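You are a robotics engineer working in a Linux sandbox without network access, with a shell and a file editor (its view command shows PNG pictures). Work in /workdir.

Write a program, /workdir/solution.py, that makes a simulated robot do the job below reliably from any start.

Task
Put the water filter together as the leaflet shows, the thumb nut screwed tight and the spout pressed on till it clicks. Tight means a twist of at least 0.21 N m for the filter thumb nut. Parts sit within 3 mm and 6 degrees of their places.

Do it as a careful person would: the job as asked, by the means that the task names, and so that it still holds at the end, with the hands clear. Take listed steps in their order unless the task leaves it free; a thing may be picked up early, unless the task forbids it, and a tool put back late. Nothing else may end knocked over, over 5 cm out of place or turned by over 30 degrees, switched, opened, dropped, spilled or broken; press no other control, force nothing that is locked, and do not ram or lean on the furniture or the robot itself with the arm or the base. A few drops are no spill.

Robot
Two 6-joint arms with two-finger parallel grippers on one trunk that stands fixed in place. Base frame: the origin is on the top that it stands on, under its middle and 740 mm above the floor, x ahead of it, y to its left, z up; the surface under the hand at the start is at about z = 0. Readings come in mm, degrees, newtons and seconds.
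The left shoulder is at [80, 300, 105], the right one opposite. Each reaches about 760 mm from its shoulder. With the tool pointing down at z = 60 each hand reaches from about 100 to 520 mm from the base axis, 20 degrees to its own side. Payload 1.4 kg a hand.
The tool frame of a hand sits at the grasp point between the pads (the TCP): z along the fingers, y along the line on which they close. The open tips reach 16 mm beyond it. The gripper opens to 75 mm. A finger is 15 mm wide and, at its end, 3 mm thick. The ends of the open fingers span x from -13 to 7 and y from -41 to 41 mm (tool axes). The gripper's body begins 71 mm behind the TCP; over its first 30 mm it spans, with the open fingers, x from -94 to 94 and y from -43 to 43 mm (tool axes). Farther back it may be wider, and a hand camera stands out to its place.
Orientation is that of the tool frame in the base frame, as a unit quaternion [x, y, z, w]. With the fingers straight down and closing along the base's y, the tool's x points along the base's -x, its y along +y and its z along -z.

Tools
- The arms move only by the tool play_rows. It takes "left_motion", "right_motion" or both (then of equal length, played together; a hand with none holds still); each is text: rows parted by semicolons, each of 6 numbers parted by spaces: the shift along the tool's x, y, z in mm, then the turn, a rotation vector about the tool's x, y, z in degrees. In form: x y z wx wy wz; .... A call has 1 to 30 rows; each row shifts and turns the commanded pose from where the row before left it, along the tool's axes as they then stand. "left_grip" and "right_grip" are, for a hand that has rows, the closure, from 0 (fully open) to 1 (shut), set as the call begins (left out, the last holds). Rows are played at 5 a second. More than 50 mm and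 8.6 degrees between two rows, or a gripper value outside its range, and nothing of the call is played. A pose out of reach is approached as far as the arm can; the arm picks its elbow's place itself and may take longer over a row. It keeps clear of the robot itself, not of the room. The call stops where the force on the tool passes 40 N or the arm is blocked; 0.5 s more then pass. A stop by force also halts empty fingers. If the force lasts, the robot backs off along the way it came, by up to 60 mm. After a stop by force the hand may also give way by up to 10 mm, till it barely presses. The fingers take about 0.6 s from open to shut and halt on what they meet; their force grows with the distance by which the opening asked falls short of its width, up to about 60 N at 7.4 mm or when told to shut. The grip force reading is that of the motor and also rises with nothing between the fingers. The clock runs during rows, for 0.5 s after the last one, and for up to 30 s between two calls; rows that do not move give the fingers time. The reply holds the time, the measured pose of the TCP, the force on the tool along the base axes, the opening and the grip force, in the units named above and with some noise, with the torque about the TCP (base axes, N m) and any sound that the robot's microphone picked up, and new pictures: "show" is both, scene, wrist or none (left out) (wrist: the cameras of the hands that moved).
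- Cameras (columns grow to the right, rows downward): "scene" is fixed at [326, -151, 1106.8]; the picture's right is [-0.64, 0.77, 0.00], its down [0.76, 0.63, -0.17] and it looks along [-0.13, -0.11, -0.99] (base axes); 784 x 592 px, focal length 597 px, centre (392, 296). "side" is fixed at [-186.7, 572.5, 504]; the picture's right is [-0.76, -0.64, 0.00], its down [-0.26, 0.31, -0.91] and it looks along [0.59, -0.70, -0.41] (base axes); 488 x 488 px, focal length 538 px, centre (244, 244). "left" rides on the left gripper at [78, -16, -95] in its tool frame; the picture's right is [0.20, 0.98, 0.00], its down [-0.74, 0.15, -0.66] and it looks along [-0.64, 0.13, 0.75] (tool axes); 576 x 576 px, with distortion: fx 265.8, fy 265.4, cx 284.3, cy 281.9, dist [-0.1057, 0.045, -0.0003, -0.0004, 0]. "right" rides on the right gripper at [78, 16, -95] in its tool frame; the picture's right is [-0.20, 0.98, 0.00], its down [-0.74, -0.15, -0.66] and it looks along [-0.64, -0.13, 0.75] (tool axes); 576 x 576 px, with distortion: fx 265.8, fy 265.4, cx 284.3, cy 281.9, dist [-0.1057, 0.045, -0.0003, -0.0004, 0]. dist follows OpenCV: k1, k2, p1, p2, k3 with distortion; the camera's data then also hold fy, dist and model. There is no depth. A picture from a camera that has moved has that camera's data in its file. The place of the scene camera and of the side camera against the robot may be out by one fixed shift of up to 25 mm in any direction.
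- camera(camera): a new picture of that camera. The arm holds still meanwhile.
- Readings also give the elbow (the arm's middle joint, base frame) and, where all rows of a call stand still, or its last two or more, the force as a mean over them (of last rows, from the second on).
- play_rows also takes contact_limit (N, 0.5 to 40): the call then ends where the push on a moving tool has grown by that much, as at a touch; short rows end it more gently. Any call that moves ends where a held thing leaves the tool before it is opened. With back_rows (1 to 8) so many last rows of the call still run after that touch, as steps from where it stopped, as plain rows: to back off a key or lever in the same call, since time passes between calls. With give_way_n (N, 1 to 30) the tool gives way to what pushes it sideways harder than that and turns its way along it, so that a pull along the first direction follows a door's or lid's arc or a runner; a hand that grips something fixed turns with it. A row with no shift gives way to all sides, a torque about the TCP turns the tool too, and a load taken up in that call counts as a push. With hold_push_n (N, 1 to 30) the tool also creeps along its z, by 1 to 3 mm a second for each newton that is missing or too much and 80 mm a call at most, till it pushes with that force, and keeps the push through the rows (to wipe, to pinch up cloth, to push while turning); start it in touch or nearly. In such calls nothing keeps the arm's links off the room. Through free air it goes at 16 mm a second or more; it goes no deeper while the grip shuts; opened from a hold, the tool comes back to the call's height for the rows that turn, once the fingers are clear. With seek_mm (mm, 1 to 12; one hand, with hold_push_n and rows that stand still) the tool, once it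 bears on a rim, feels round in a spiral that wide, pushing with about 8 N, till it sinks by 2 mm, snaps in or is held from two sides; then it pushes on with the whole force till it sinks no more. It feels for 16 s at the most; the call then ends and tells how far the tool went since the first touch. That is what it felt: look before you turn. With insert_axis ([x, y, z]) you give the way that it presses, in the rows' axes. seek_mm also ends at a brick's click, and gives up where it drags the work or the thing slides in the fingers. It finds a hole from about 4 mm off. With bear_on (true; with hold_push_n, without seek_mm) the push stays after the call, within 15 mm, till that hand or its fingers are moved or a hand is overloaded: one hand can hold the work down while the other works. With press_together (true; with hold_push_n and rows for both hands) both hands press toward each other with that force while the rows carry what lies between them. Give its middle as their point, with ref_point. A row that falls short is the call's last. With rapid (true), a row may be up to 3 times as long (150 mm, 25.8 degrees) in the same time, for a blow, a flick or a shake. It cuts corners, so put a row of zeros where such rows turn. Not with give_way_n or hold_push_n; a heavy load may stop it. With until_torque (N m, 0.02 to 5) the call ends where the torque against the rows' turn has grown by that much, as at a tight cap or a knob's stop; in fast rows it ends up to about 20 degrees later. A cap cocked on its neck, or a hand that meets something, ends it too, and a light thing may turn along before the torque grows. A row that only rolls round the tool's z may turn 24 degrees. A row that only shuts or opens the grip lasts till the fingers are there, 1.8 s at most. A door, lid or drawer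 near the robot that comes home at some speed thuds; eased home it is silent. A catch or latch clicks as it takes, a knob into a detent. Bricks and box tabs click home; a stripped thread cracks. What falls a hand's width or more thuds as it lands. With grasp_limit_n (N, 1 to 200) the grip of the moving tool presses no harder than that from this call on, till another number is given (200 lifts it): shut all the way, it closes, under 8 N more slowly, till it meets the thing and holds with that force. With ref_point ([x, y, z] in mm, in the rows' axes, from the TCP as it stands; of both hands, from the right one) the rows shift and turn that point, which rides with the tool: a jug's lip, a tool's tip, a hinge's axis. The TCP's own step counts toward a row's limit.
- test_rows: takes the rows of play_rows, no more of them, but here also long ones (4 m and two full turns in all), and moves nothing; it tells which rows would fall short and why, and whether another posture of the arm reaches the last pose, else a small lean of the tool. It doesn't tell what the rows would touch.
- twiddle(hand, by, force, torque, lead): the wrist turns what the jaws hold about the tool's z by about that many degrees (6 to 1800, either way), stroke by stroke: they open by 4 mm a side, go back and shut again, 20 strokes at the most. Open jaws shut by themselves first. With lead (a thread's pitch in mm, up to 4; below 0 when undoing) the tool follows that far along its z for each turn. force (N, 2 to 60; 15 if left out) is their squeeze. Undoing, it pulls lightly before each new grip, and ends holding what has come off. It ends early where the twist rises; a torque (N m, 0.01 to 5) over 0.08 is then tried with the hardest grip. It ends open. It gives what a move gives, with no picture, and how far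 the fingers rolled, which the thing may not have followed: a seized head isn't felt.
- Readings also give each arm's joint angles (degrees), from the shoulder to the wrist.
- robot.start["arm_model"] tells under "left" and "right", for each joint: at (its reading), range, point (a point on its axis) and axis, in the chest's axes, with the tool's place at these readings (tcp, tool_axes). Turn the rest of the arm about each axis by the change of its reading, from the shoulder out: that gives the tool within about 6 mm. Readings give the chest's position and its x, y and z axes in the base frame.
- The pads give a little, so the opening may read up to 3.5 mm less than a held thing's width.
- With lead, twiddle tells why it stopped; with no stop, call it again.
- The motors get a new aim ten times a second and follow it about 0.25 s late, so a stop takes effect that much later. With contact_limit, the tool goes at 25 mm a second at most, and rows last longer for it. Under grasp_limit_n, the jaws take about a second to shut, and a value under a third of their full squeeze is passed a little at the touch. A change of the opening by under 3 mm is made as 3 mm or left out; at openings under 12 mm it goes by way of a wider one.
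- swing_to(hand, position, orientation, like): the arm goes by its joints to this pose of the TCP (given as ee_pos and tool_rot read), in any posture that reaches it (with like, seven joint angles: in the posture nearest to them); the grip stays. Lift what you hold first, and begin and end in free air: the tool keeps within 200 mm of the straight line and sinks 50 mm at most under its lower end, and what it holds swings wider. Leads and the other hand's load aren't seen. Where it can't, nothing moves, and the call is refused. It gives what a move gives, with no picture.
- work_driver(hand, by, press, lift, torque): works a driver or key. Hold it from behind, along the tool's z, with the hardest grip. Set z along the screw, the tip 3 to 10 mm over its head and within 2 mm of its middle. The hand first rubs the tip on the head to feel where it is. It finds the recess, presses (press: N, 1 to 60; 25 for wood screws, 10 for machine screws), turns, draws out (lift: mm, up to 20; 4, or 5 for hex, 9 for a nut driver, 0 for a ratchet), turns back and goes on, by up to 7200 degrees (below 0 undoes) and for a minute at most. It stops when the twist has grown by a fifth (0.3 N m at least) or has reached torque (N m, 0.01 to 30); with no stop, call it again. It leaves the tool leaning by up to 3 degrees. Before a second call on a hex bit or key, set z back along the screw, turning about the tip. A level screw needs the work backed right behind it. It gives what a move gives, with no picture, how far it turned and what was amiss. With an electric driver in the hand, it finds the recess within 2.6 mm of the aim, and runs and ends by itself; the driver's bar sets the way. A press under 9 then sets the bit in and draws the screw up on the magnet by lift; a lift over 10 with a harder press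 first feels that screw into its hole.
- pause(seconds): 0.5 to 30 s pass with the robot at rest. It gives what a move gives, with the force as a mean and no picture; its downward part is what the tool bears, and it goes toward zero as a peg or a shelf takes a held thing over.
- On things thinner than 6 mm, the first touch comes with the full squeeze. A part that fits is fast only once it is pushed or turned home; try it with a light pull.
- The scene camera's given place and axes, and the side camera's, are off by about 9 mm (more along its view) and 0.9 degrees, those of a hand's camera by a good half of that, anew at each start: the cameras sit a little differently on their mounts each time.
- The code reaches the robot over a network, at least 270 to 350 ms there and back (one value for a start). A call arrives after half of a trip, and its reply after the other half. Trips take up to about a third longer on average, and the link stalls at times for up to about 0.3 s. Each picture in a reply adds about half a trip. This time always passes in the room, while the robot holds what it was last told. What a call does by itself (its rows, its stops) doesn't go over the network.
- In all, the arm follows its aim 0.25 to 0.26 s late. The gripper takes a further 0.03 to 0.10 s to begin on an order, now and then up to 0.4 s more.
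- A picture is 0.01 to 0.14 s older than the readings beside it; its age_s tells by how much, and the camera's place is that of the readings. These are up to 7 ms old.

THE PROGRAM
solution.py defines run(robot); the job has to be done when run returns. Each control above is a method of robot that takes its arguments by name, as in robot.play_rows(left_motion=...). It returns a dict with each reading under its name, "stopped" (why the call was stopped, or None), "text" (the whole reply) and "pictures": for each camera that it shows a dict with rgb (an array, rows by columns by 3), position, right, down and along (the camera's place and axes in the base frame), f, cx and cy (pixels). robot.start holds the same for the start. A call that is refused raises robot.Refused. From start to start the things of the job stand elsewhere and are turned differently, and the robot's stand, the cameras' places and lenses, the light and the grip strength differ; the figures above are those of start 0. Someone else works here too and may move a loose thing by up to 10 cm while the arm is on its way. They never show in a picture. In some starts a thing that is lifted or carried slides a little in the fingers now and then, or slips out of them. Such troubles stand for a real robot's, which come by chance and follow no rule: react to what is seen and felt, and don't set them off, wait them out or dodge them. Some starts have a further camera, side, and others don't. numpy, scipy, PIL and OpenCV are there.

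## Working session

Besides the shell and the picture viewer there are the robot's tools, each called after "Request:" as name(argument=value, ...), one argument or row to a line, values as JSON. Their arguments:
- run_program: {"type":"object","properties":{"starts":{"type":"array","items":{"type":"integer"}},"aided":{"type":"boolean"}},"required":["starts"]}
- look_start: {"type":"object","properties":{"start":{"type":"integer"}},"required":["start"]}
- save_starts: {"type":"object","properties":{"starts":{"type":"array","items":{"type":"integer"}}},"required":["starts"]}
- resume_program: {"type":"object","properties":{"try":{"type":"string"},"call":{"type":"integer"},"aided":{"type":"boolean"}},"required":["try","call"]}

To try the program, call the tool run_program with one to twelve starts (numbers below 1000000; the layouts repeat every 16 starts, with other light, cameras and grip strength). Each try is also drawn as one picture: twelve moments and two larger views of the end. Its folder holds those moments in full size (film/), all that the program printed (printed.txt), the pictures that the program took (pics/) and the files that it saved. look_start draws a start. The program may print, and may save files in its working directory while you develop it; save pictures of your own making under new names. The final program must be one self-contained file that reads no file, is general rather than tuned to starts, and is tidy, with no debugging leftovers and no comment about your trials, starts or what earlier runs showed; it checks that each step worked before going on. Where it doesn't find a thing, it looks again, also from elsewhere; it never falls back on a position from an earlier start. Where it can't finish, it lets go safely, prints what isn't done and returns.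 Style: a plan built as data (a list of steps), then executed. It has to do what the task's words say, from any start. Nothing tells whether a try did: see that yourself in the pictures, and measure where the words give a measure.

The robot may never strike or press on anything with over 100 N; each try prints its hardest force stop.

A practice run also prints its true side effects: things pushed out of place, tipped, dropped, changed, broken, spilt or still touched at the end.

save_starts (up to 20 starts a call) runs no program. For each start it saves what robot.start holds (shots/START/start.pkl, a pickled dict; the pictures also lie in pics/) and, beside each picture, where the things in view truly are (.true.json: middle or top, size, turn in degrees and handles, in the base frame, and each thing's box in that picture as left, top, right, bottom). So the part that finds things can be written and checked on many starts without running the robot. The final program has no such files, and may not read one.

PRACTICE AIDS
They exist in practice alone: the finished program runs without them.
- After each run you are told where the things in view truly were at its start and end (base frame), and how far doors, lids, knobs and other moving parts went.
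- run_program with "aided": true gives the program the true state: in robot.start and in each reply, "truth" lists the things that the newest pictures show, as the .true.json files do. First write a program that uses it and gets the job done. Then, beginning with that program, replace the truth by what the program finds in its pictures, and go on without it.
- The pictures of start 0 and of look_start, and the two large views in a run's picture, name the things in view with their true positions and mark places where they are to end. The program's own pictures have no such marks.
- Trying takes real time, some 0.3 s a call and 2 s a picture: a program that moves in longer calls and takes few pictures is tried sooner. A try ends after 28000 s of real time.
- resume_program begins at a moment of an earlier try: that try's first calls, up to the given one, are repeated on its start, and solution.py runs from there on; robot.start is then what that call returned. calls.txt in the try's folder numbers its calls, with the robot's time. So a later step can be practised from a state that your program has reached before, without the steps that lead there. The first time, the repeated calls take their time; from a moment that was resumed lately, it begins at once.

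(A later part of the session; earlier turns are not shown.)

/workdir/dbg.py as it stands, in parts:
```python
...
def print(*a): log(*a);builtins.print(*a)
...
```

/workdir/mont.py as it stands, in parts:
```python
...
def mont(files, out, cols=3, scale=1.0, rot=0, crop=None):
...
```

Request:
run_program(
  starts=[250,251,253,254,255,256,257],
)

```text
start 250: the program ran to its end; ended at 1044 s after 396 calls; force stops 0; side effects: none; picture: runs/064_start250/film.png
truly, at the start (base frame, mm): filter base middle [277.0, -211.0, 82.0], turned -43.0 degrees; seal ring middle [195.0, 160.0, 15.0], turned -93.0 degrees; strainer disc middle [210.0, -422.0, 17.0], turned -90.0 degrees; carbon cartridge middle [330.0, -490.0, 21.0], turned -90.0 degrees; strainer disc middle [210.0, -490.0, 17.0], turned -90.0 degrees; resin cartridge middle [330.0, -558.0, 21.0], turned -90.0 degrees; strainer disc middle [210.0, -558.0, 17.0], turned -90.0 degrees; mineral cartridge middle [330.0, -422.0, 21.0], turned -90.0 degrees; filter sleeve middle [355.0, 152.0, 64.0], turned -93.0 degrees; filter lid middle [267.0, 101.0, 14.0], turned -93.0 degrees; filter thumb nut middle [190.0, 50.0, 16.0], turned -93.0 degrees; filter spout middle [327.0, 38.0, 66.0], turned 177.0 degrees; cartridge tray middle [280.0, -490.0, 9.0], turned -90.0 degrees; housing tray middle [267.0, 101.0, 10.0], turned -93.0 degrees; small washing tub middle [265.0, -730.0, 45.0], turned -90.0 degrees; small yellow t-shirt middle [276.0, -738.0, 36.0], its own corners (two of the hem, then the upper outer ends) [[251.0, -786.0, 5.0], [259.0, -718.0, 5.0], [244.0, -654.0, 5.0], [317.0, -783.0, 5.0]], the middle of its top edge [294.0, -678.0, 40.0], 19% lying open
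truly, at the end (base frame, mm): filter base middle [276.0, -210.0, 82.0], turned -43.0 degrees; seal ring middle [262.0, -196.0, 24.0], turned -135.0 degrees; strainer disc middle [262.0, -197.0, 26.0], turned 1.0 degrees; carbon cartridge middle [262.0, -197.0, 44.0], turned -24.0 degrees; strainer disc middle [262.0, -197.0, 62.0], turned -12.0 degrees; resin cartridge middle [262.0, -197.0, 81.0], turned -19.0 degrees; strainer disc middle [262.0, -197.0, 99.0], turned -5.0 degrees; mineral cartridge middle [261.0, -197.0, 118.0], turned -40.0 degrees; filter sleeve middle [261.0, -197.0, 84.0], turned -124.0 degrees; filter lid middle [261.0, -196.0, 144.0], turned -128.0 degrees; filter thumb nut middle [262.0, -197.0, 162.0], turned 165.0 degrees; filter spout middle [327.0, -258.0, 86.0], turned -44.0 degrees; cartridge tray middle [280.0, -490.0, 9.0], turned -90.0 degrees; small washing tub middle [265.0, -730.0, 45.0], turned -90.0 degrees; small yellow t-shirt middle [276.0, -738.0, 36.0], its own corners (two of the hem, then the upper outer ends) [[251.0, -786.0, 5.0], [259.0, -718.0, 5.0], [244.0, -654.0, 5.0], [317.0, -783.0, 5.0]], the middle of its top edge [294.0, -678.0, 40.0], 19% lying open; housing tray middle [267.0, 101.0, 10.0], turned -93.0 degrees
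The thumb nut is tight: 0.31 N m.
The water filter is assembled.

start 251: the program ran to its end; ended at 1051 s after 385 calls; force stops 0; side effects: none; picture: runs/064_start251/film.png
truly, at the start (base frame, mm): filter base middle [382.0, -215.0, 82.0], turned 82.0 degrees; seal ring middle [217.0, 241.0, 15.0], turned -101.0 degrees; strainer disc middle [260.0, -372.0, 17.0], turned -90.0 degrees; carbon cartridge middle [380.0, -440.0, 21.0], turned -90.0 degrees; strainer disc middle [260.0, -440.0, 17.0], turned -90.0 degrees; resin cartridge middle [380.0, -508.0, 21.0], turned -90.0 degrees; strainer disc middle [260.0, -508.0, 17.0], turned -90.0 degrees; mineral cartridge middle [380.0, -372.0, 21.0], turned -90.0 degrees; filter sleeve middle [374.0, 211.0, 64.0], turned -101.0 degrees; filter lid middle [280.0, 173.0, 14.0], turned -101.0 degrees; filter thumb nut middle [196.0, 133.0, 16.0], turned -101.0 degrees; filter spout middle [330.0, 102.0, 66.0], turned 169.0 degrees; housing tray middle [280.0, 173.0, 10.0], turned -101.0 degrees; cartridge tray middle [330.0, -440.0, 9.0], turned -90.0 degrees; filter leaflet middle [597.0, -111.0, 133.0], turned -90.0 degrees; small washing tub middle [315.0, -680.0, 45.0], turned -90.0 degrees
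truly, at the end (base frame, mm): filter base middle [382.0, -216.0, 82.0], turned 82.0 degrees; seal ring middle [379.0, -235.0, 24.0], turned -171.0 degrees; strainer disc middle [379.0, -235.0, 26.0], turned -50.0 degrees; carbon cartridge middle [379.0, -235.0, 44.0], turned -55.0 degrees; strainer disc middle [379.0, -236.0, 62.0], turned -46.0 degrees; resin cartridge middle [379.0, -235.0, 81.0], turned -43.0 degrees; strainer disc middle [379.0, -236.0, 99.0], turned -32.0 degrees; mineral cartridge middle [379.0, -236.0, 118.0], turned -65.0 degrees; filter sleeve middle [380.0, -235.0, 84.0], turned -139.0 degrees; filter lid middle [380.0, -236.0, 144.0], turned -154.0 degrees; filter thumb nut middle [379.0, -235.0, 162.0], turned 149.0 degrees; filter spout middle [392.0, -147.0, 86.0], turned 81.0 degrees; cartridge tray middle [330.0, -439.0, 9.0], turned -90.0 degrees; housing tray middle [280.0, 173.0, 10.0], turned -101.0 degrees; small washing tub middle [315.0, -680.0, 45.0], turned -90.0 degrees; small yellow t-shirt middle [326.0, -688.0, 36.0], its own corners (two of the hem, then the upper outer ends) [[301.0, -736.0, 5.0], [309.0, -668.0, 5.0], [294.0, -604.0, 5.0], [367.0, -733.0, 5.0]], the middle of its top edge [344.0, -628.0, 40.0], 19% lying open
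The thumb nut is tight: 0.32 N m.
The water filter is assembled.

start 253: the program ran to its end; ended at 934 s after 357 calls; force stops 0; side effects: none; picture: runs/064_start253/film.png
truly, at the start (base frame, mm): filter base middle [321.0, -220.0, 82.0], turned -171.0 degrees; seal ring middle [217.0, 210.0, 15.0], turned -98.0 degrees; strainer disc middle [260.0, -372.0, 17.0], turned -90.0 degrees; carbon cartridge middle [380.0, -440.0, 21.0], turned -90.0 degrees; strainer disc middle [260.0, -440.0, 17.0], turned -90.0 degrees; resin cartridge middle [380.0, -508.0, 21.0], turned -90.0 degrees; strainer disc middle [260.0, -508.0, 17.0], turned -90.0 degrees; mineral cartridge middle [380.0, -372.0, 21.0], turned -90.0 degrees; filter sleeve middle [375.0, 188.0, 64.0], turned -98.0 degrees; filter lid middle [283.0, 145.0, 14.0], turned -98.0 degrees; filter thumb nut middle [201.0, 101.0, 16.0], turned -98.0 degrees; filter spout middle [337.0, 77.0, 66.0], turned 172.0 degrees; cartridge tray middle [330.0, -440.0, 9.0], turned -90.0 degrees; housing tray middle [283.0, 145.0, 10.0], turned -98.0 degrees; filter leaflet middle [588.0, -161.0, 133.0], turned -92.0 degrees; small washing tub middle [315.0, -680.0, 45.0], turned -90.0 degrees
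truly, at the end (base frame, mm): filter base middle [322.0, -220.0, 82.0], turned -171.0 degrees; strainer disc middle [341.0, -216.0, 26.0], turned -43.0 degrees; carbon cartridge middle [341.0, -216.0, 44.0], turned -49.0 degrees; strainer disc middle [342.0, -216.0, 62.0], turned -38.0 degrees; resin cartridge middle [341.0, -216.0, 81.0], turned -36.0 degrees; strainer disc middle [341.0, -216.0, 99.0], turned -29.0 degrees; mineral cartridge middle [341.0, -216.0, 118.0], turned -60.0 degrees; filter sleeve middle [342.0, -216.0, 84.0], turned -143.0 degrees; filter lid middle [342.0, -216.0, 144.0], turned -150.0 degrees; filter thumb nut middle [342.0, -217.0, 162.0], turned 151.0 degrees; filter spout middle [253.0, -231.0, 86.0], turned -170.0 degrees; cartridge tray middle [330.0, -440.0, 9.0], turned -90.0 degrees; small washing tub middle [315.0, -680.0, 45.0], turned -90.0 degrees; housing tray middle [283.0, 145.0, 10.0], turned -98.0 degrees; small yellow t-shirt middle [326.0, -688.0, 36.0], its own corners (two of the hem, then the upper outer ends) [[301.0, -736.0, 5.0], [309.0, -668.0, 5.0], [294.0, -604.0, 5.0], [367.0, -733.0, 5.0]], the middle of its top edge [344.0, -628.0, 40.0], 19% lying open; orange flannel middle [30.0, 752.0, 234.0], its own corners [[26.0, 889.0, 144.0], [20.0, 625.0, 144.0], [31.0, 625.0, 149.0], [39.0, 882.0, 149.0]], 8% lying open
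The thumb nut is tight: 0.37 N m.
The water filter is assembled.

start 254: the program ran to its end; ended at 1047 s after 405 calls; force stops 0; side effects: none; picture: runs/064_start254/film.png
truly, at the start (base frame, mm): filter base middle [286.0, -193.0, 82.0], turned -2.0 degrees; seal ring middle [154.0, 161.0, 15.0], turned -95.0 degrees; strainer disc middle [210.0, -422.0, 17.0], turned -90.0 degrees; carbon cartridge middle [330.0, -490.0, 21.0], turned -90.0 degrees; strainer disc middle [210.0, -490.0, 17.0], turned -90.0 degrees; resin cartridge middle [330.0, -558.0, 21.0], turned -90.0 degrees; strainer disc middle [210.0, -558.0, 17.0], turned -90.0 degrees; mineral cartridge middle [330.0, -422.0, 21.0], turned -90.0 degrees; filter sleeve middle [313.0, 148.0, 64.0], turned -95.0 degrees; filter lid middle [224.0, 100.0, 14.0], turned -95.0 degrees; filter thumb nut middle [144.0, 52.0, 16.0], turned -95.0 degrees; filter spout middle [281.0, 35.0, 66.0], turned 175.0 degrees; cartridge tray middle [280.0, -490.0, 9.0], turned -90.0 degrees; small washing tub middle [265.0, -730.0, 45.0], turned -90.0 degrees; small yellow t-shirt middle [276.0, -738.0, 36.0], its own corners (two of the hem, then the upper outer ends) [[251.0, -786.0, 5.0], [259.0, -718.0, 5.0], [244.0, -654.0, 5.0], [317.0, -783.0, 5.0]], the middle of its top edge [294.0, -678.0, 40.0], 19% lying open; housing tray middle [224.0, 100.0, 10.0], turned -95.0 degrees
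truly, at the end (base frame, mm): filter base middle [286.0, -193.0, 82.0], turned -2.0 degrees; seal ring middle [265.0, -193.0, 24.0], turned -156.0 degrees; strainer disc middle [265.0, -193.0, 26.0], turned -10.0 degrees; carbon cartridge middle [266.0, -193.0, 44.0], turned -26.0 degrees; strainer disc middle [266.0, -192.0, 62.0], turned -13.0 degrees; resin cartridge middle [266.0, -193.0, 81.0], turned -19.0 degrees; strainer disc middle [265.0, -193.0, 99.0], turned -4.0 degrees; mineral cartridge middle [265.0, -193.0, 118.0], turned -38.0 degrees; filter sleeve middle [266.0, -193.0, 84.0], turned -130.0 degrees; filter lid middle [265.0, -193.0, 144.0], turned -140.0 degrees; filter thumb nut middle [266.0, -193.0, 162.0], turned 153.0 degrees; filter spout middle [355.0, -195.0, 86.0], turned -2.0 degrees; cartridge tray middle [281.0, -489.0, 9.0], turned -90.0 degrees; small washing tub middle [265.0, -730.0, 45.0], turned -90.0 degrees; small yellow t-shirt middle [276.0, -738.0, 36.0], its own corners (two of the hem, then the upper outer ends) [[251.0, -786.0, 5.0], [259.0, -718.0, 5.0], [244.0, -654.0, 5.0], [317.0, -783.0, 5.0]], the middle of its top edge [294.0, -678.0, 40.0], 19% lying open; housing tray middle [224.0, 100.0, 10.0], turned -95.0 degrees
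The thumb nut is tight: 0.32 N m.
The water filter is assembled.

start 255: the program ran to its end; ended at 1382 s after 522 calls; force stops 0; side effects: none; picture: runs/064_start255/film.png
truly, at the start (base frame, mm): filter base middle [356.0, 71.0, 82.0], turned 15.0 degrees; seal ring middle [191.0, 411.0, 15.0], turned -90.0 degrees; strainer disc middle [260.0, -172.0, 17.0], turned -90.0 degrees; carbon cartridge middle [380.0, -240.0, 21.0], turned -90.0 degrees; strainer disc middle [260.0, -240.0, 17.0], turned -90.0 degrees; resin cartridge middle [380.0, -308.0, 21.0], turned -90.0 degrees; strainer disc middle [260.0, -308.0, 17.0], turned -90.0 degrees; mineral cartridge middle [380.0, -172.0, 21.0], turned -90.0 degrees; filter sleeve middle [351.0, 411.0, 64.0], turned -90.0 degrees; filter lid middle [267.0, 356.0, 14.0], turned -90.0 degrees; filter thumb nut middle [192.0, 301.0, 16.0], turned -90.0 degrees; filter spout middle [329.0, 296.0, 66.0], turned -180.0 degrees; cartridge tray middle [330.0, -240.0, 9.0], turned -90.0 degrees; housing tray middle [267.0, 356.0, 10.0], turned -90.0 degrees; small yellow t-shirt middle [326.0, -488.0, 36.0], its own corners (two of the hem, then the upper outer ends) [[301.0, -536.0, 5.0], [309.0, -468.0, 5.0], [294.0, -404.0, 5.0], [367.0, -533.0, 5.0]], the middle of its top edge [344.0, -428.0, 40.0], 19% lying open; small washing tub middle [315.0, -480.0, 45.0], turned -90.0 degrees
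truly, at the end (base frame, mm): filter base middle [356.0, 71.0, 82.0], turned 15.0 degrees; seal ring middle [337.0, 65.0, 24.0], turned 92.0 degrees; strainer disc middle [336.0, 65.0, 26.0], turned -55.0 degrees; carbon cartridge middle [337.0, 65.0, 44.0], turned -48.0 degrees; strainer disc middle [337.0, 66.0, 62.0], turned -56.0 degrees; resin cartridge middle [336.0, 65.0, 81.0], turned -34.0 degrees; strainer disc middle [336.0, 66.0, 99.0], turned 6.0 degrees; mineral cartridge middle [336.0, 66.0, 118.0], turned -75.0 degrees; filter sleeve middle [337.0, 65.0, 84.0], turned -155.0 degrees; filter lid middle [337.0, 65.0, 144.0], turned -153.0 degrees; filter thumb nut middle [337.0, 65.0, 162.0], turned 134.0 degrees; filter spout middle [423.0, 89.0, 86.0], turned 16.0 degrees; housing tray middle [267.0, 356.0, 10.0], turned -90.0 degrees; small yellow t-shirt middle [326.0, -488.0, 36.0], its own corners (two of the hem, then the upper outer ends) [[301.0, -536.0, 5.0], [309.0, -468.0, 5.0], [294.0, -404.0, 5.0], [367.0, -533.0, 5.0]], the middle of its top edge [344.0, -428.0, 40.0], 19% lying open; small washing tub middle [315.0, -480.0, 45.0], turned -90.0 degrees; cartridge tray middle [329.0, -240.0, 9.0], turned -90.0 degrees
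The thumb nut is tight: 0.32 N m.
set the spout on its nipple: the left arm was stopped (stopped in row 6 (left hand): the held thing left the tool; the commanded pose is now the measured one)
set the spout on its nipple: the spout does not show where it was
The water filter is assembled.

start 256: the program ran to its end; ended at 1016 s after 389 calls; force stops 0; side effects: none; picture: runs/064_start256/film.png
truly, at the start (base frame, mm): filter base middle [348.0, -243.0, 82.0], turned -57.0 degrees; seal ring middle [220.0, 124.0, 15.0], turned -89.0 degrees; strainer disc middle [260.0, -472.0, 17.0], turned -90.0 degrees; carbon cartridge middle [380.0, -540.0, 21.0], turned -90.0 degrees; strainer disc middle [260.0, -540.0, 17.0], turned -90.0 degrees; resin cartridge middle [380.0, -608.0, 21.0], turned -90.0 degrees; strainer disc middle [260.0, -608.0, 17.0], turned -90.0 degrees; mineral cartridge middle [380.0, -472.0, 21.0], turned -90.0 degrees; filter sleeve middle [380.0, 127.0, 64.0], turned -89.0 degrees; filter lid middle [296.0, 70.0, 14.0], turned -89.0 degrees; filter thumb nut middle [222.0, 14.0, 16.0], turned -89.0 degrees; filter spout middle [360.0, 12.0, 66.0], turned -179.0 degrees; cartridge tray middle [330.0, -540.0, 9.0], turned -90.0 degrees; small washing tub middle [315.0, -780.0, 45.0], turned -90.0 degrees; small yellow t-shirt middle [326.0, -788.0, 36.0], its own corners (two of the hem, then the upper outer ends) [[301.0, -836.0, 5.0], [309.0, -768.0, 5.0], [294.0, -704.0, 5.0], [367.0, -833.0, 5.0]], the middle of its top edge [344.0, -728.0, 40.0], 19% lying open; housing tray middle [296.0, 70.0, 10.0], turned -89.0 degrees
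truly, at the end (base frame, mm): filter base middle [348.0, -243.0, 82.0], turned -57.0 degrees; seal ring middle [337.0, -226.0, 24.0], turned -143.0 degrees; strainer disc middle [336.0, -226.0, 26.0], turned -21.0 degrees; carbon cartridge middle [337.0, -226.0, 44.0], turned -36.0 degrees; strainer disc middle [337.0, -226.0, 62.0], turned -26.0 degrees; resin cartridge middle [337.0, -226.0, 81.0], turned -30.0 degrees; strainer disc middle [336.0, -226.0, 99.0], turned -18.0 degrees; mineral cartridge middle [336.0, -226.0, 118.0], turned -46.0 degrees; filter sleeve middle [338.0, -227.0, 84.0], turned -130.0 degrees; filter lid middle [337.0, -226.0, 144.0], turned -125.0 degrees; filter thumb nut middle [337.0, -226.0, 162.0], turned 171.0 degrees; filter spout middle [385.0, -301.0, 86.0], turned -56.0 degrees; cartridge tray middle [330.0, -540.0, 9.0], turned -90.0 degrees; orange flannel middle [30.0, 652.0, 234.0], its own corners [[26.0, 789.0, 144.0], [20.0, 525.0, 144.0], [31.0, 525.0, 149.0], [39.0, 782.0, 149.0]], 8% lying open; housing tray middle [296.0, 70.0, 10.0], turned -89.0 degrees; small washing tub middle [315.0, -780.0, 45.0], turned -90.0 degrees
The thumb nut is tight: 0.28 N m.
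The water filter is assembled.

start 257: the program ran to its end; ended at 1090 s after 416 calls; force stops 0; side effects: none; picture: runs/064_start257/film.png
truly, at the start (base frame, mm): filter base middle [333.0, -204.0, 82.0], turned 96.0 degrees; seal ring middle [234.0, 175.0, 15.0], turned -82.0 degrees; strainer disc middle [260.0, -422.0, 17.0], turned -90.0 degrees; carbon cartridge middle [380.0, -490.0, 21.0], turned -90.0 degrees; strainer disc middle [260.0, -490.0, 17.0], turned -90.0 degrees; resin cartridge middle [380.0, -558.0, 21.0], turned -90.0 degrees; strainer disc middle [260.0, -558.0, 17.0], turned -90.0 degrees; mineral cartridge middle [380.0, -422.0, 21.0], turned -90.0 degrees; filter sleeve middle [392.0, 197.0, 64.0], turned -82.0 degrees; filter lid middle [315.0, 131.0, 14.0], turned -82.0 degrees; filter thumb nut middle [249.0, 66.0, 16.0], turned -82.0 degrees; filter spout middle [385.0, 80.0, 66.0], turned -172.0 degrees; small washing tub middle [315.0, -730.0, 45.0], turned -90.0 degrees; small yellow t-shirt middle [326.0, -738.0, 36.0], its own corners (two of the hem, then the upper outer ends) [[301.0, -786.0, 5.0], [309.0, -718.0, 5.0], [294.0, -654.0, 5.0], [367.0, -783.0, 5.0]], the middle of its top edge [344.0, -678.0, 40.0], 19% lying open; housing tray middle [315.0, 131.0, 10.0], turned -82.0 degrees; cartridge tray middle [330.0, -490.0, 9.0], turned -90.0 degrees
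truly, at the end (base frame, mm): filter base middle [333.0, -204.0, 82.0], turned 96.0 degrees; seal ring middle [335.0, -224.0, 24.0], turned -132.0 degrees; strainer disc middle [336.0, -224.0, 26.0], turned -41.0 degrees; carbon cartridge middle [335.0, -224.0, 44.0], turned -35.0 degrees; strainer disc middle [335.0, -224.0, 62.0], turned -31.0 degrees; resin cartridge middle [335.0, -224.0, 81.0], turned -27.0 degrees; strainer disc middle [335.0, -224.0, 99.0], turned -7.0 degrees; mineral cartridge middle [335.0, -224.0, 118.0], turned -52.0 degrees; filter sleeve middle [336.0, -223.0, 84.0], turned -130.0 degrees; filter lid middle [336.0, -223.0, 144.0], turned -129.0 degrees; filter thumb nut middle [335.0, -224.0, 162.0], turned 175.0 degrees; filter spout middle [326.0, -135.0, 86.0], turned 96.0 degrees; cartridge tray middle [330.0, -490.0, 9.0], turned -90.0 degrees; housing tray middle [315.0, 131.0, 10.0], turned -82.0 degrees; small washing tub middle [315.0, -730.0, 45.0], turned -90.0 degrees; small yellow t-shirt middle [326.0, -738.0, 36.0], its own corners (two of the hem, then the upper outer ends) [[301.0, -786.0, 5.0], [309.0, -718.0, 5.0], [294.0, -654.0, 5.0], [367.0, -783.0, 5.0]], the middle of its top edge [344.0, -678.0, 40.0], 19% lying open
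fit the resin cartridge: the right arm was stopped (stopped in row 7 (right hand): the held thing left the tool; the commanded pose is now the measured one)
The thumb nut is tight: 0.36 N m.
The water filter is assembled.
```

View /workdir/runs/064_start253/film.png

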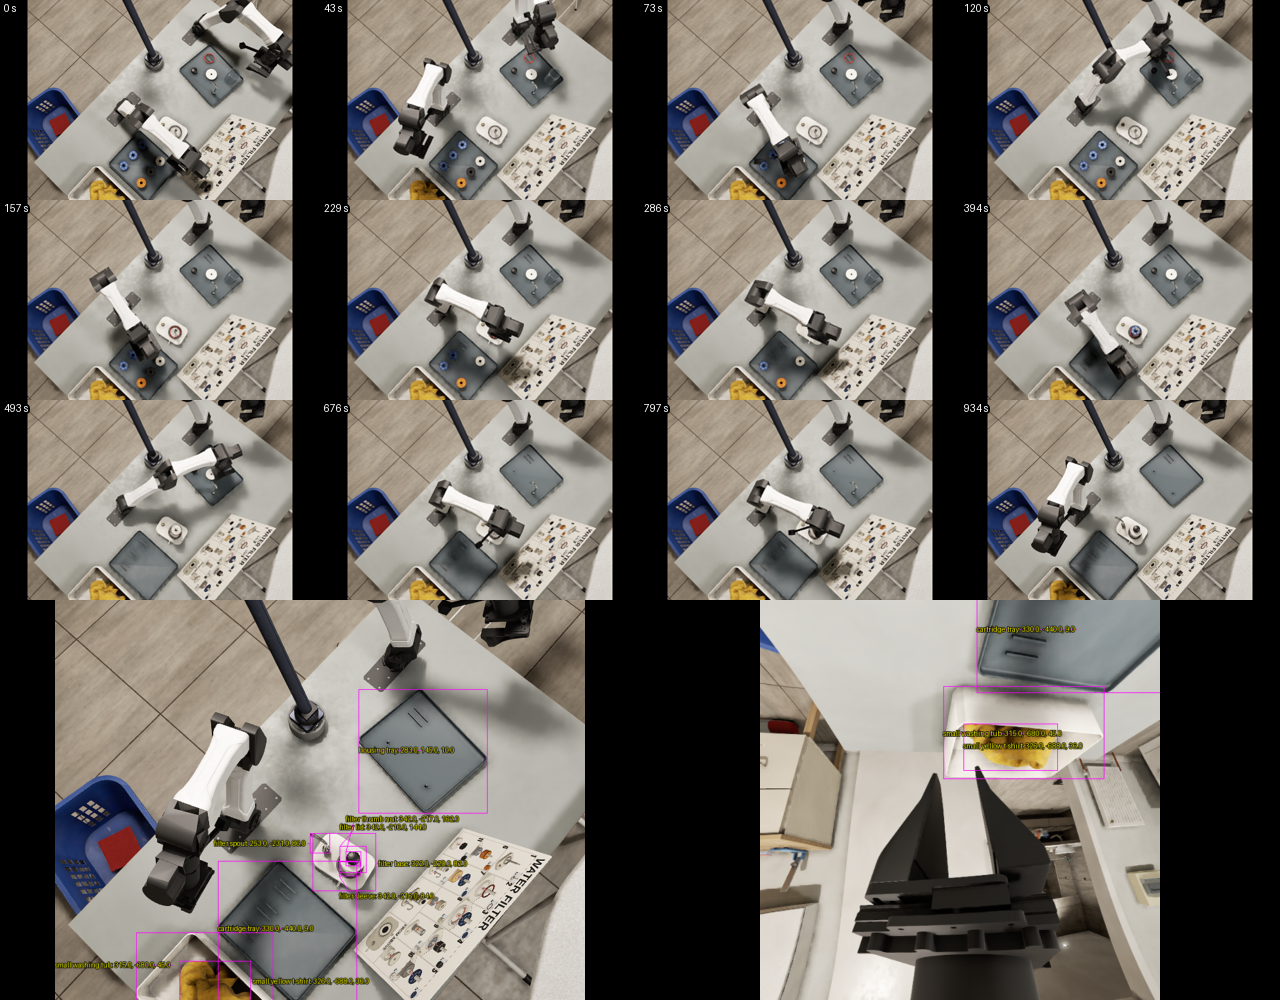

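```bash
cd /workdir && cmp solution.py old/final_d.py && echo same; ls runs/064_start253 runs/064_start253/film; ls runs/064_start253/pics | grep png | head -40 | tr '\n' ' '; cat mont.py; head -5 runs/064_start255/calls.txt; for s in 063_start243 063_start248 064_start255 064_start257; do echo $s; ls runs/$s/pics/*.png | wc -l; cat runs/$s/printed.txt; done
```

```text
same
runs/064_start253:
calls.txt
film
film.png
pics
printed.txt
solution.py

runs/064_start253/film:
00_0s.png
01_43s.png
02_73s.png
03_120s.png
04_157s.png
05_229s.png
06_286s.png
07_394s.png
08_493s.png
09_676s.png
10_797s.png
11_934s.png
000_left.png 000_right.png 000_scene.png 000_side.png 007_scene.png 010_left.png 014_left.png 019_left.png 025_right.png 028_right.png 033_right.png 037_right.png 041_right.png 044_right.png 050_right.png 053_right.png 055_right.png 058_right.png 064_right.png 068_right.png 070_right.png 075_right.png 078_right.png 080_right.png 082_right.png 088_right.png 091_right.png 093_right.png 099_right.png 101_right.png 104_right.png 106_right.png 112_right.png 114_right.png 116_right.png 121_right.png 124_right.png 126_right.png 128_right.png 134_right.png import sys
from PIL import Image
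def mont(files, out, cols=3, scale=1.0, rot=0, crop=None):
    ims=[Image.open(f).convert('RGB') if isinstance(f,str) else Image.fromarray(f) for f in files]
    if crop: ims=[i.crop(crop) for i in ims]
    if rot: ims=[i.rotate(rot) for i in ims]
    ims=[i.resize((int(i.width*scale),int(i.height*scale)),Image.LANCZOS) for i in ims]
    w=max(i.width for i in ims);h=max(i.height for i in ims)
    rows=(len(ims)+cols-1)//cols
    im=Image.new('RGB',(w*cols,h*rows))
    for k,i in enumerate(ims): im.paste(i,((k%cols)*w,(k//cols)*h))
    im.save(out)
1 2.8 s play_rows
2 6.2 s play_rows
3 9.1 s play_rows
4 13.8 s play_rows
5 14.1 s camera
063_start243
123
fit the resin cartridge: the resin cartridge does not show where it was
The thumb nut is tight: 0.38 N m.
The water filter is assembled.
063_start248
119
fit the resin cartridge: the resin cartridge does not show where it was
The thumb nut is tight: 0.40 N m.
The water filter is assembled.
064_start255
156
The thumb nut is tight: 0.32 N m.
set the spout on its nipple: the left arm was stopped (stopped in row 6 (left hand): the held thing left the tool; the commanded pose is now the measured one)
set the spout on its nipple: the spout does not show where it was
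The water filter is assembled.
064_start257
126
fit the resin cartridge: the right arm was stopped (stopped in row 7 (right hand): the held thing left the tool; the commanded pose is now the measured one)
The thumb nut is tight: 0.36 N m.
The water filter is assembled.
```

```bash
cd /workdir && python3 - <<'EOF'
import glob
from PIL import Image, ImageDraw
import numpy as np
from mont import mont
def lab(f,size):
    im=Image.open(f).convert('RGB')
    if 'scene' not in f: im=im.rotate(180)
    im=im.resize((size,size));ImageDraw.Draw(im).text((3,3),f.split('start')[1].replace('/pics/',' ')[:-4],fill=(255,255,0));return np.array(im)
def pics(d,lo,hi): return [f for f in sorted(glob.glob('runs/%s/pics/*.png'%d)) if lo<=int(f.split('/')[-1][:3])<=hi]
mont([lab(f,400) for f in pics('064_start253',50,64)[-4:]+pics('064_start253',88,88)+pics('064_start253',300,400)[-1:]],'/tmp/a.png',3)
mont([lab(f,230) for d in ('063_start243','063_start248','064_start257') for f in pics(d,132,190)[:14]],'/tmp/b.png',7)
fs=pics('064_start255',335,530);print(len(fs))
mont([lab(f,230) for f in fs[::2][:28]],'/tmp/c.png',7)
EOF
```

```text
44
```

View /tmp/a.png

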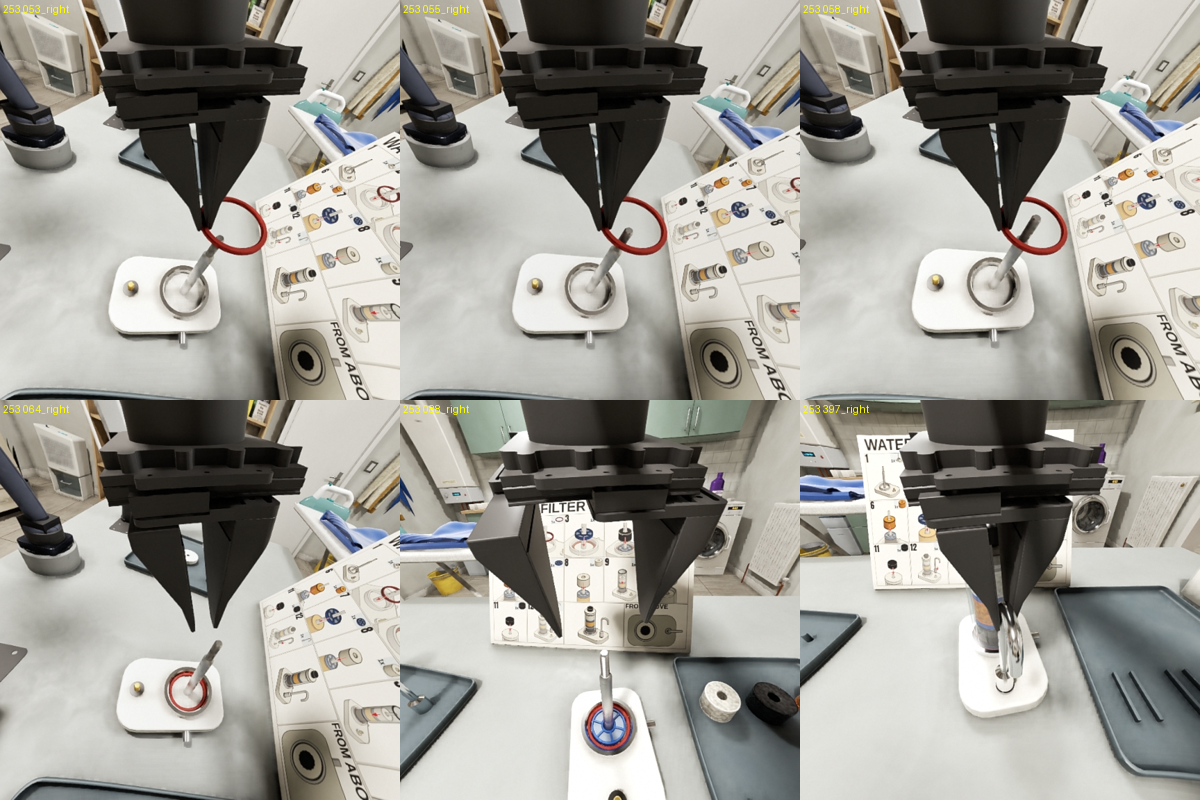

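View /tmp/b.png

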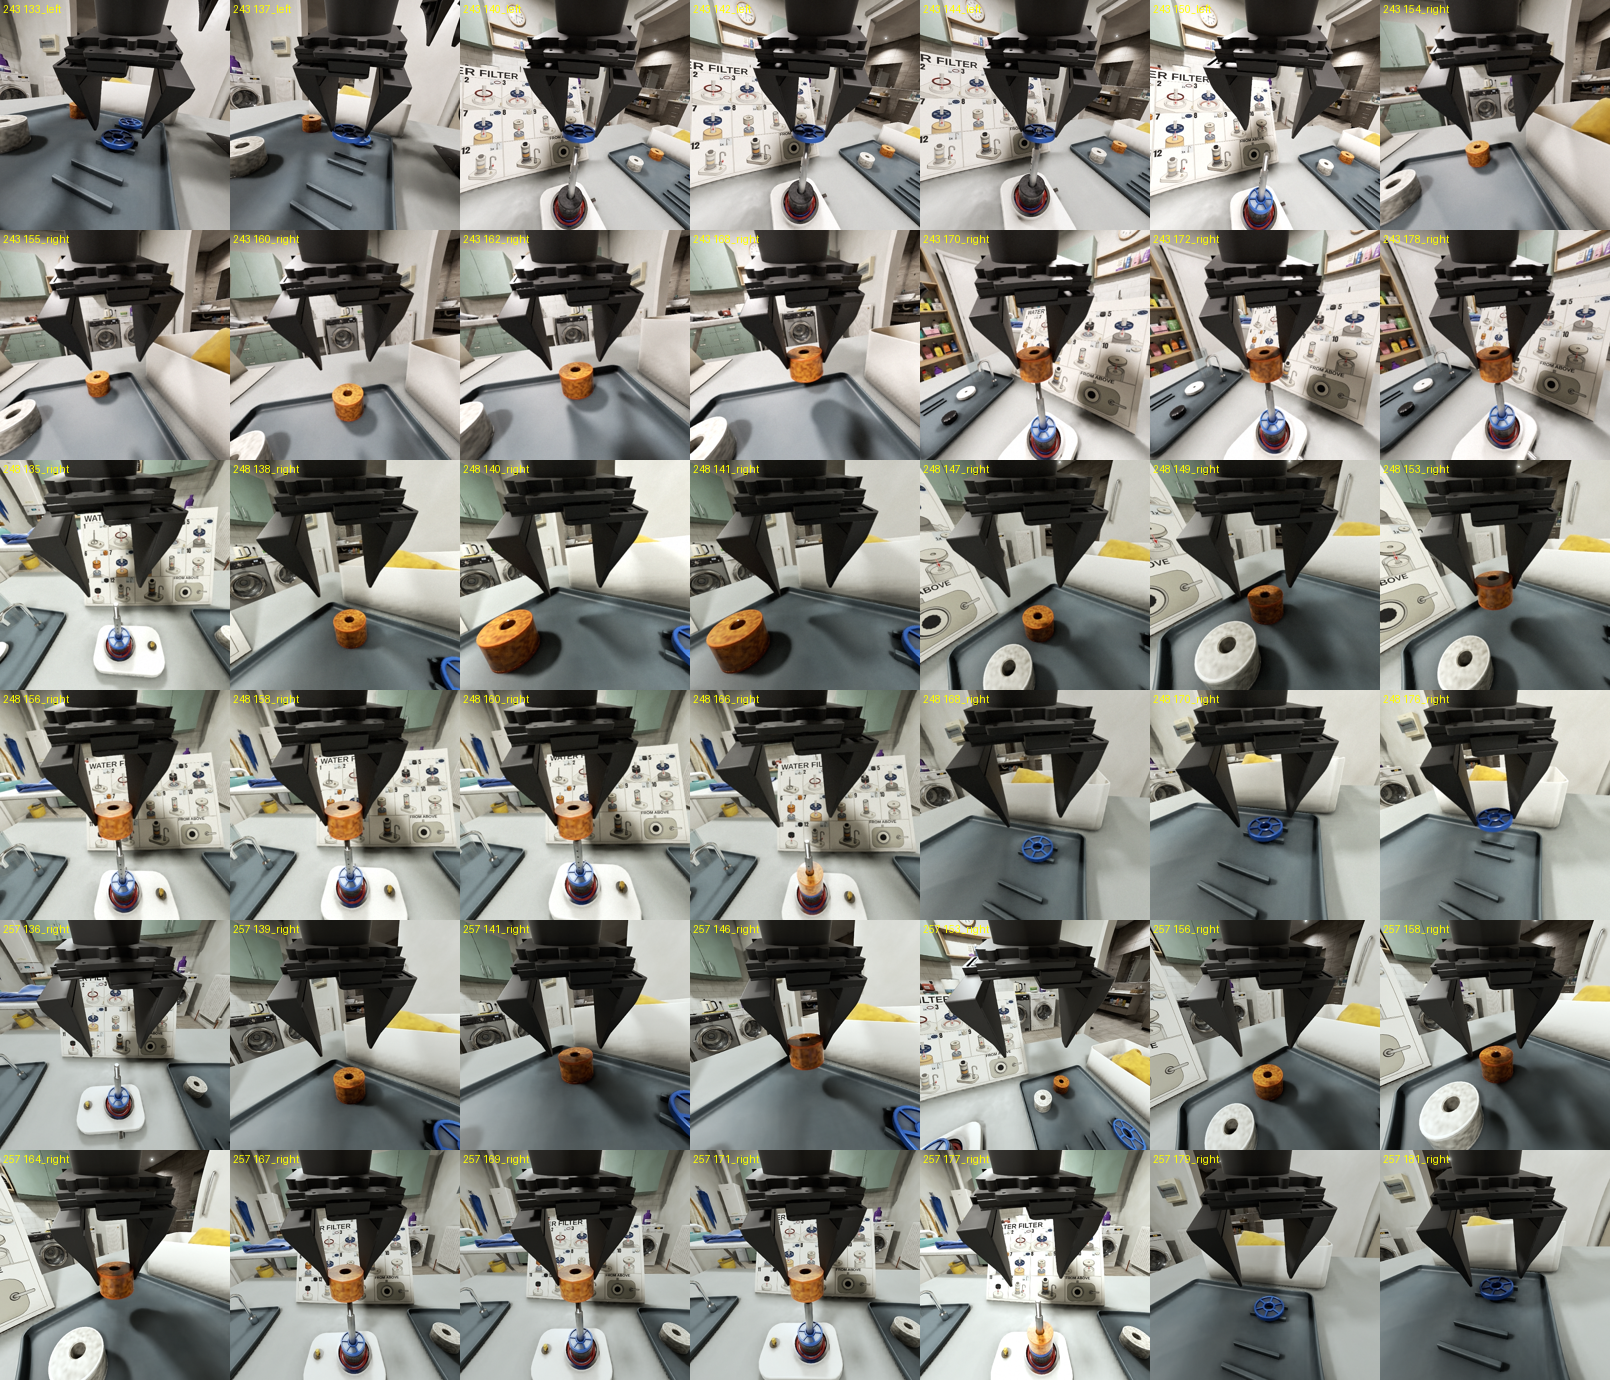

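View /tmp/c.png

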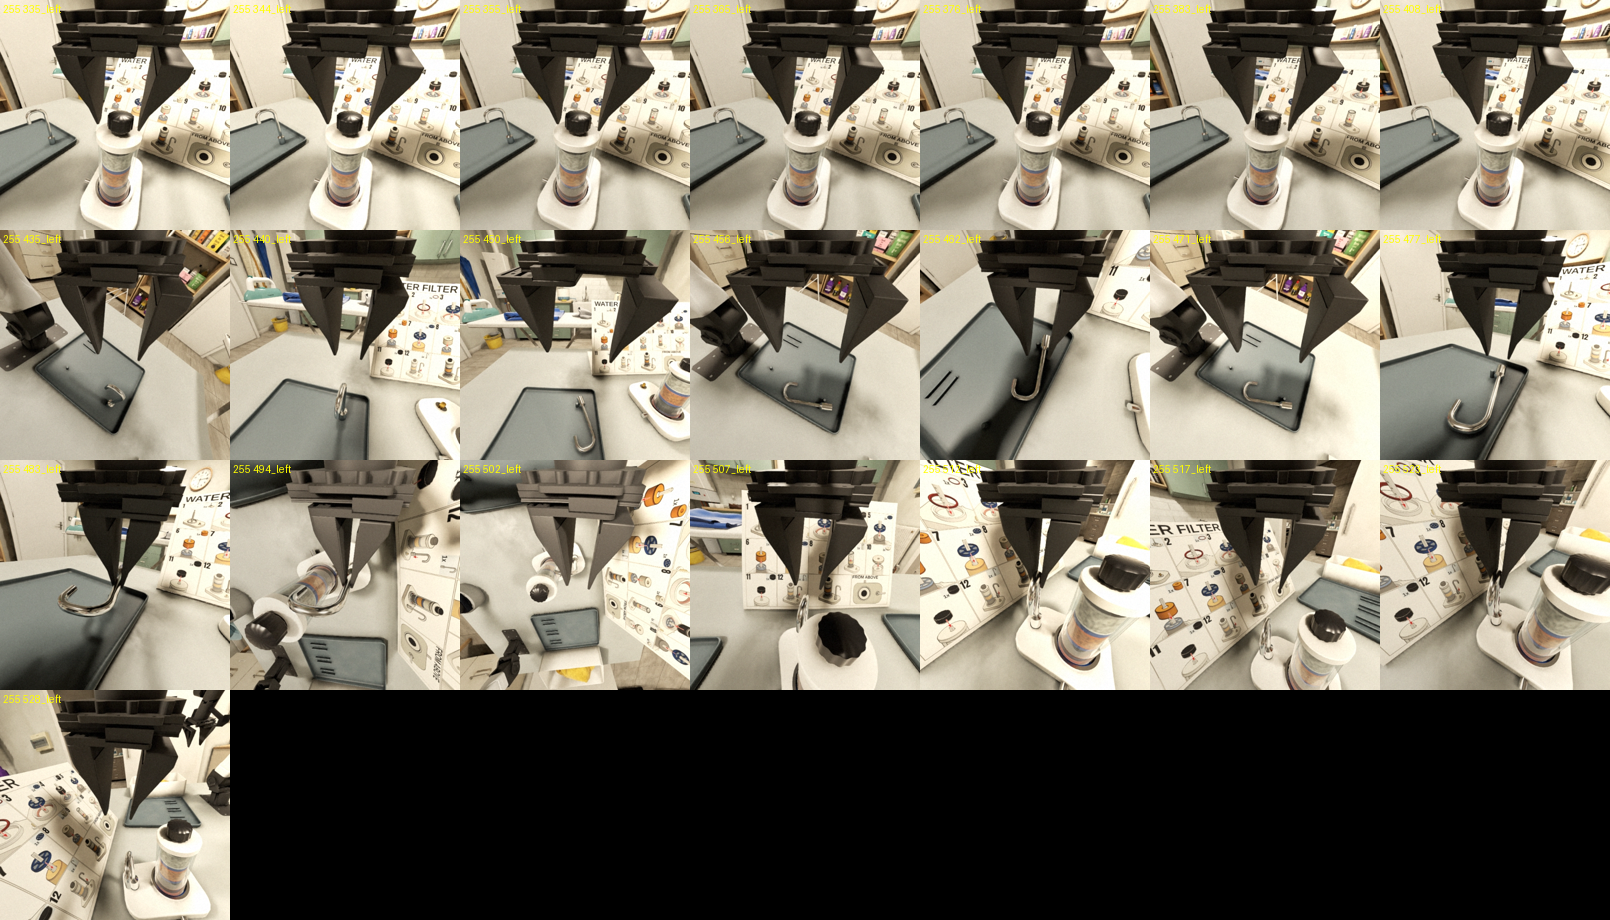

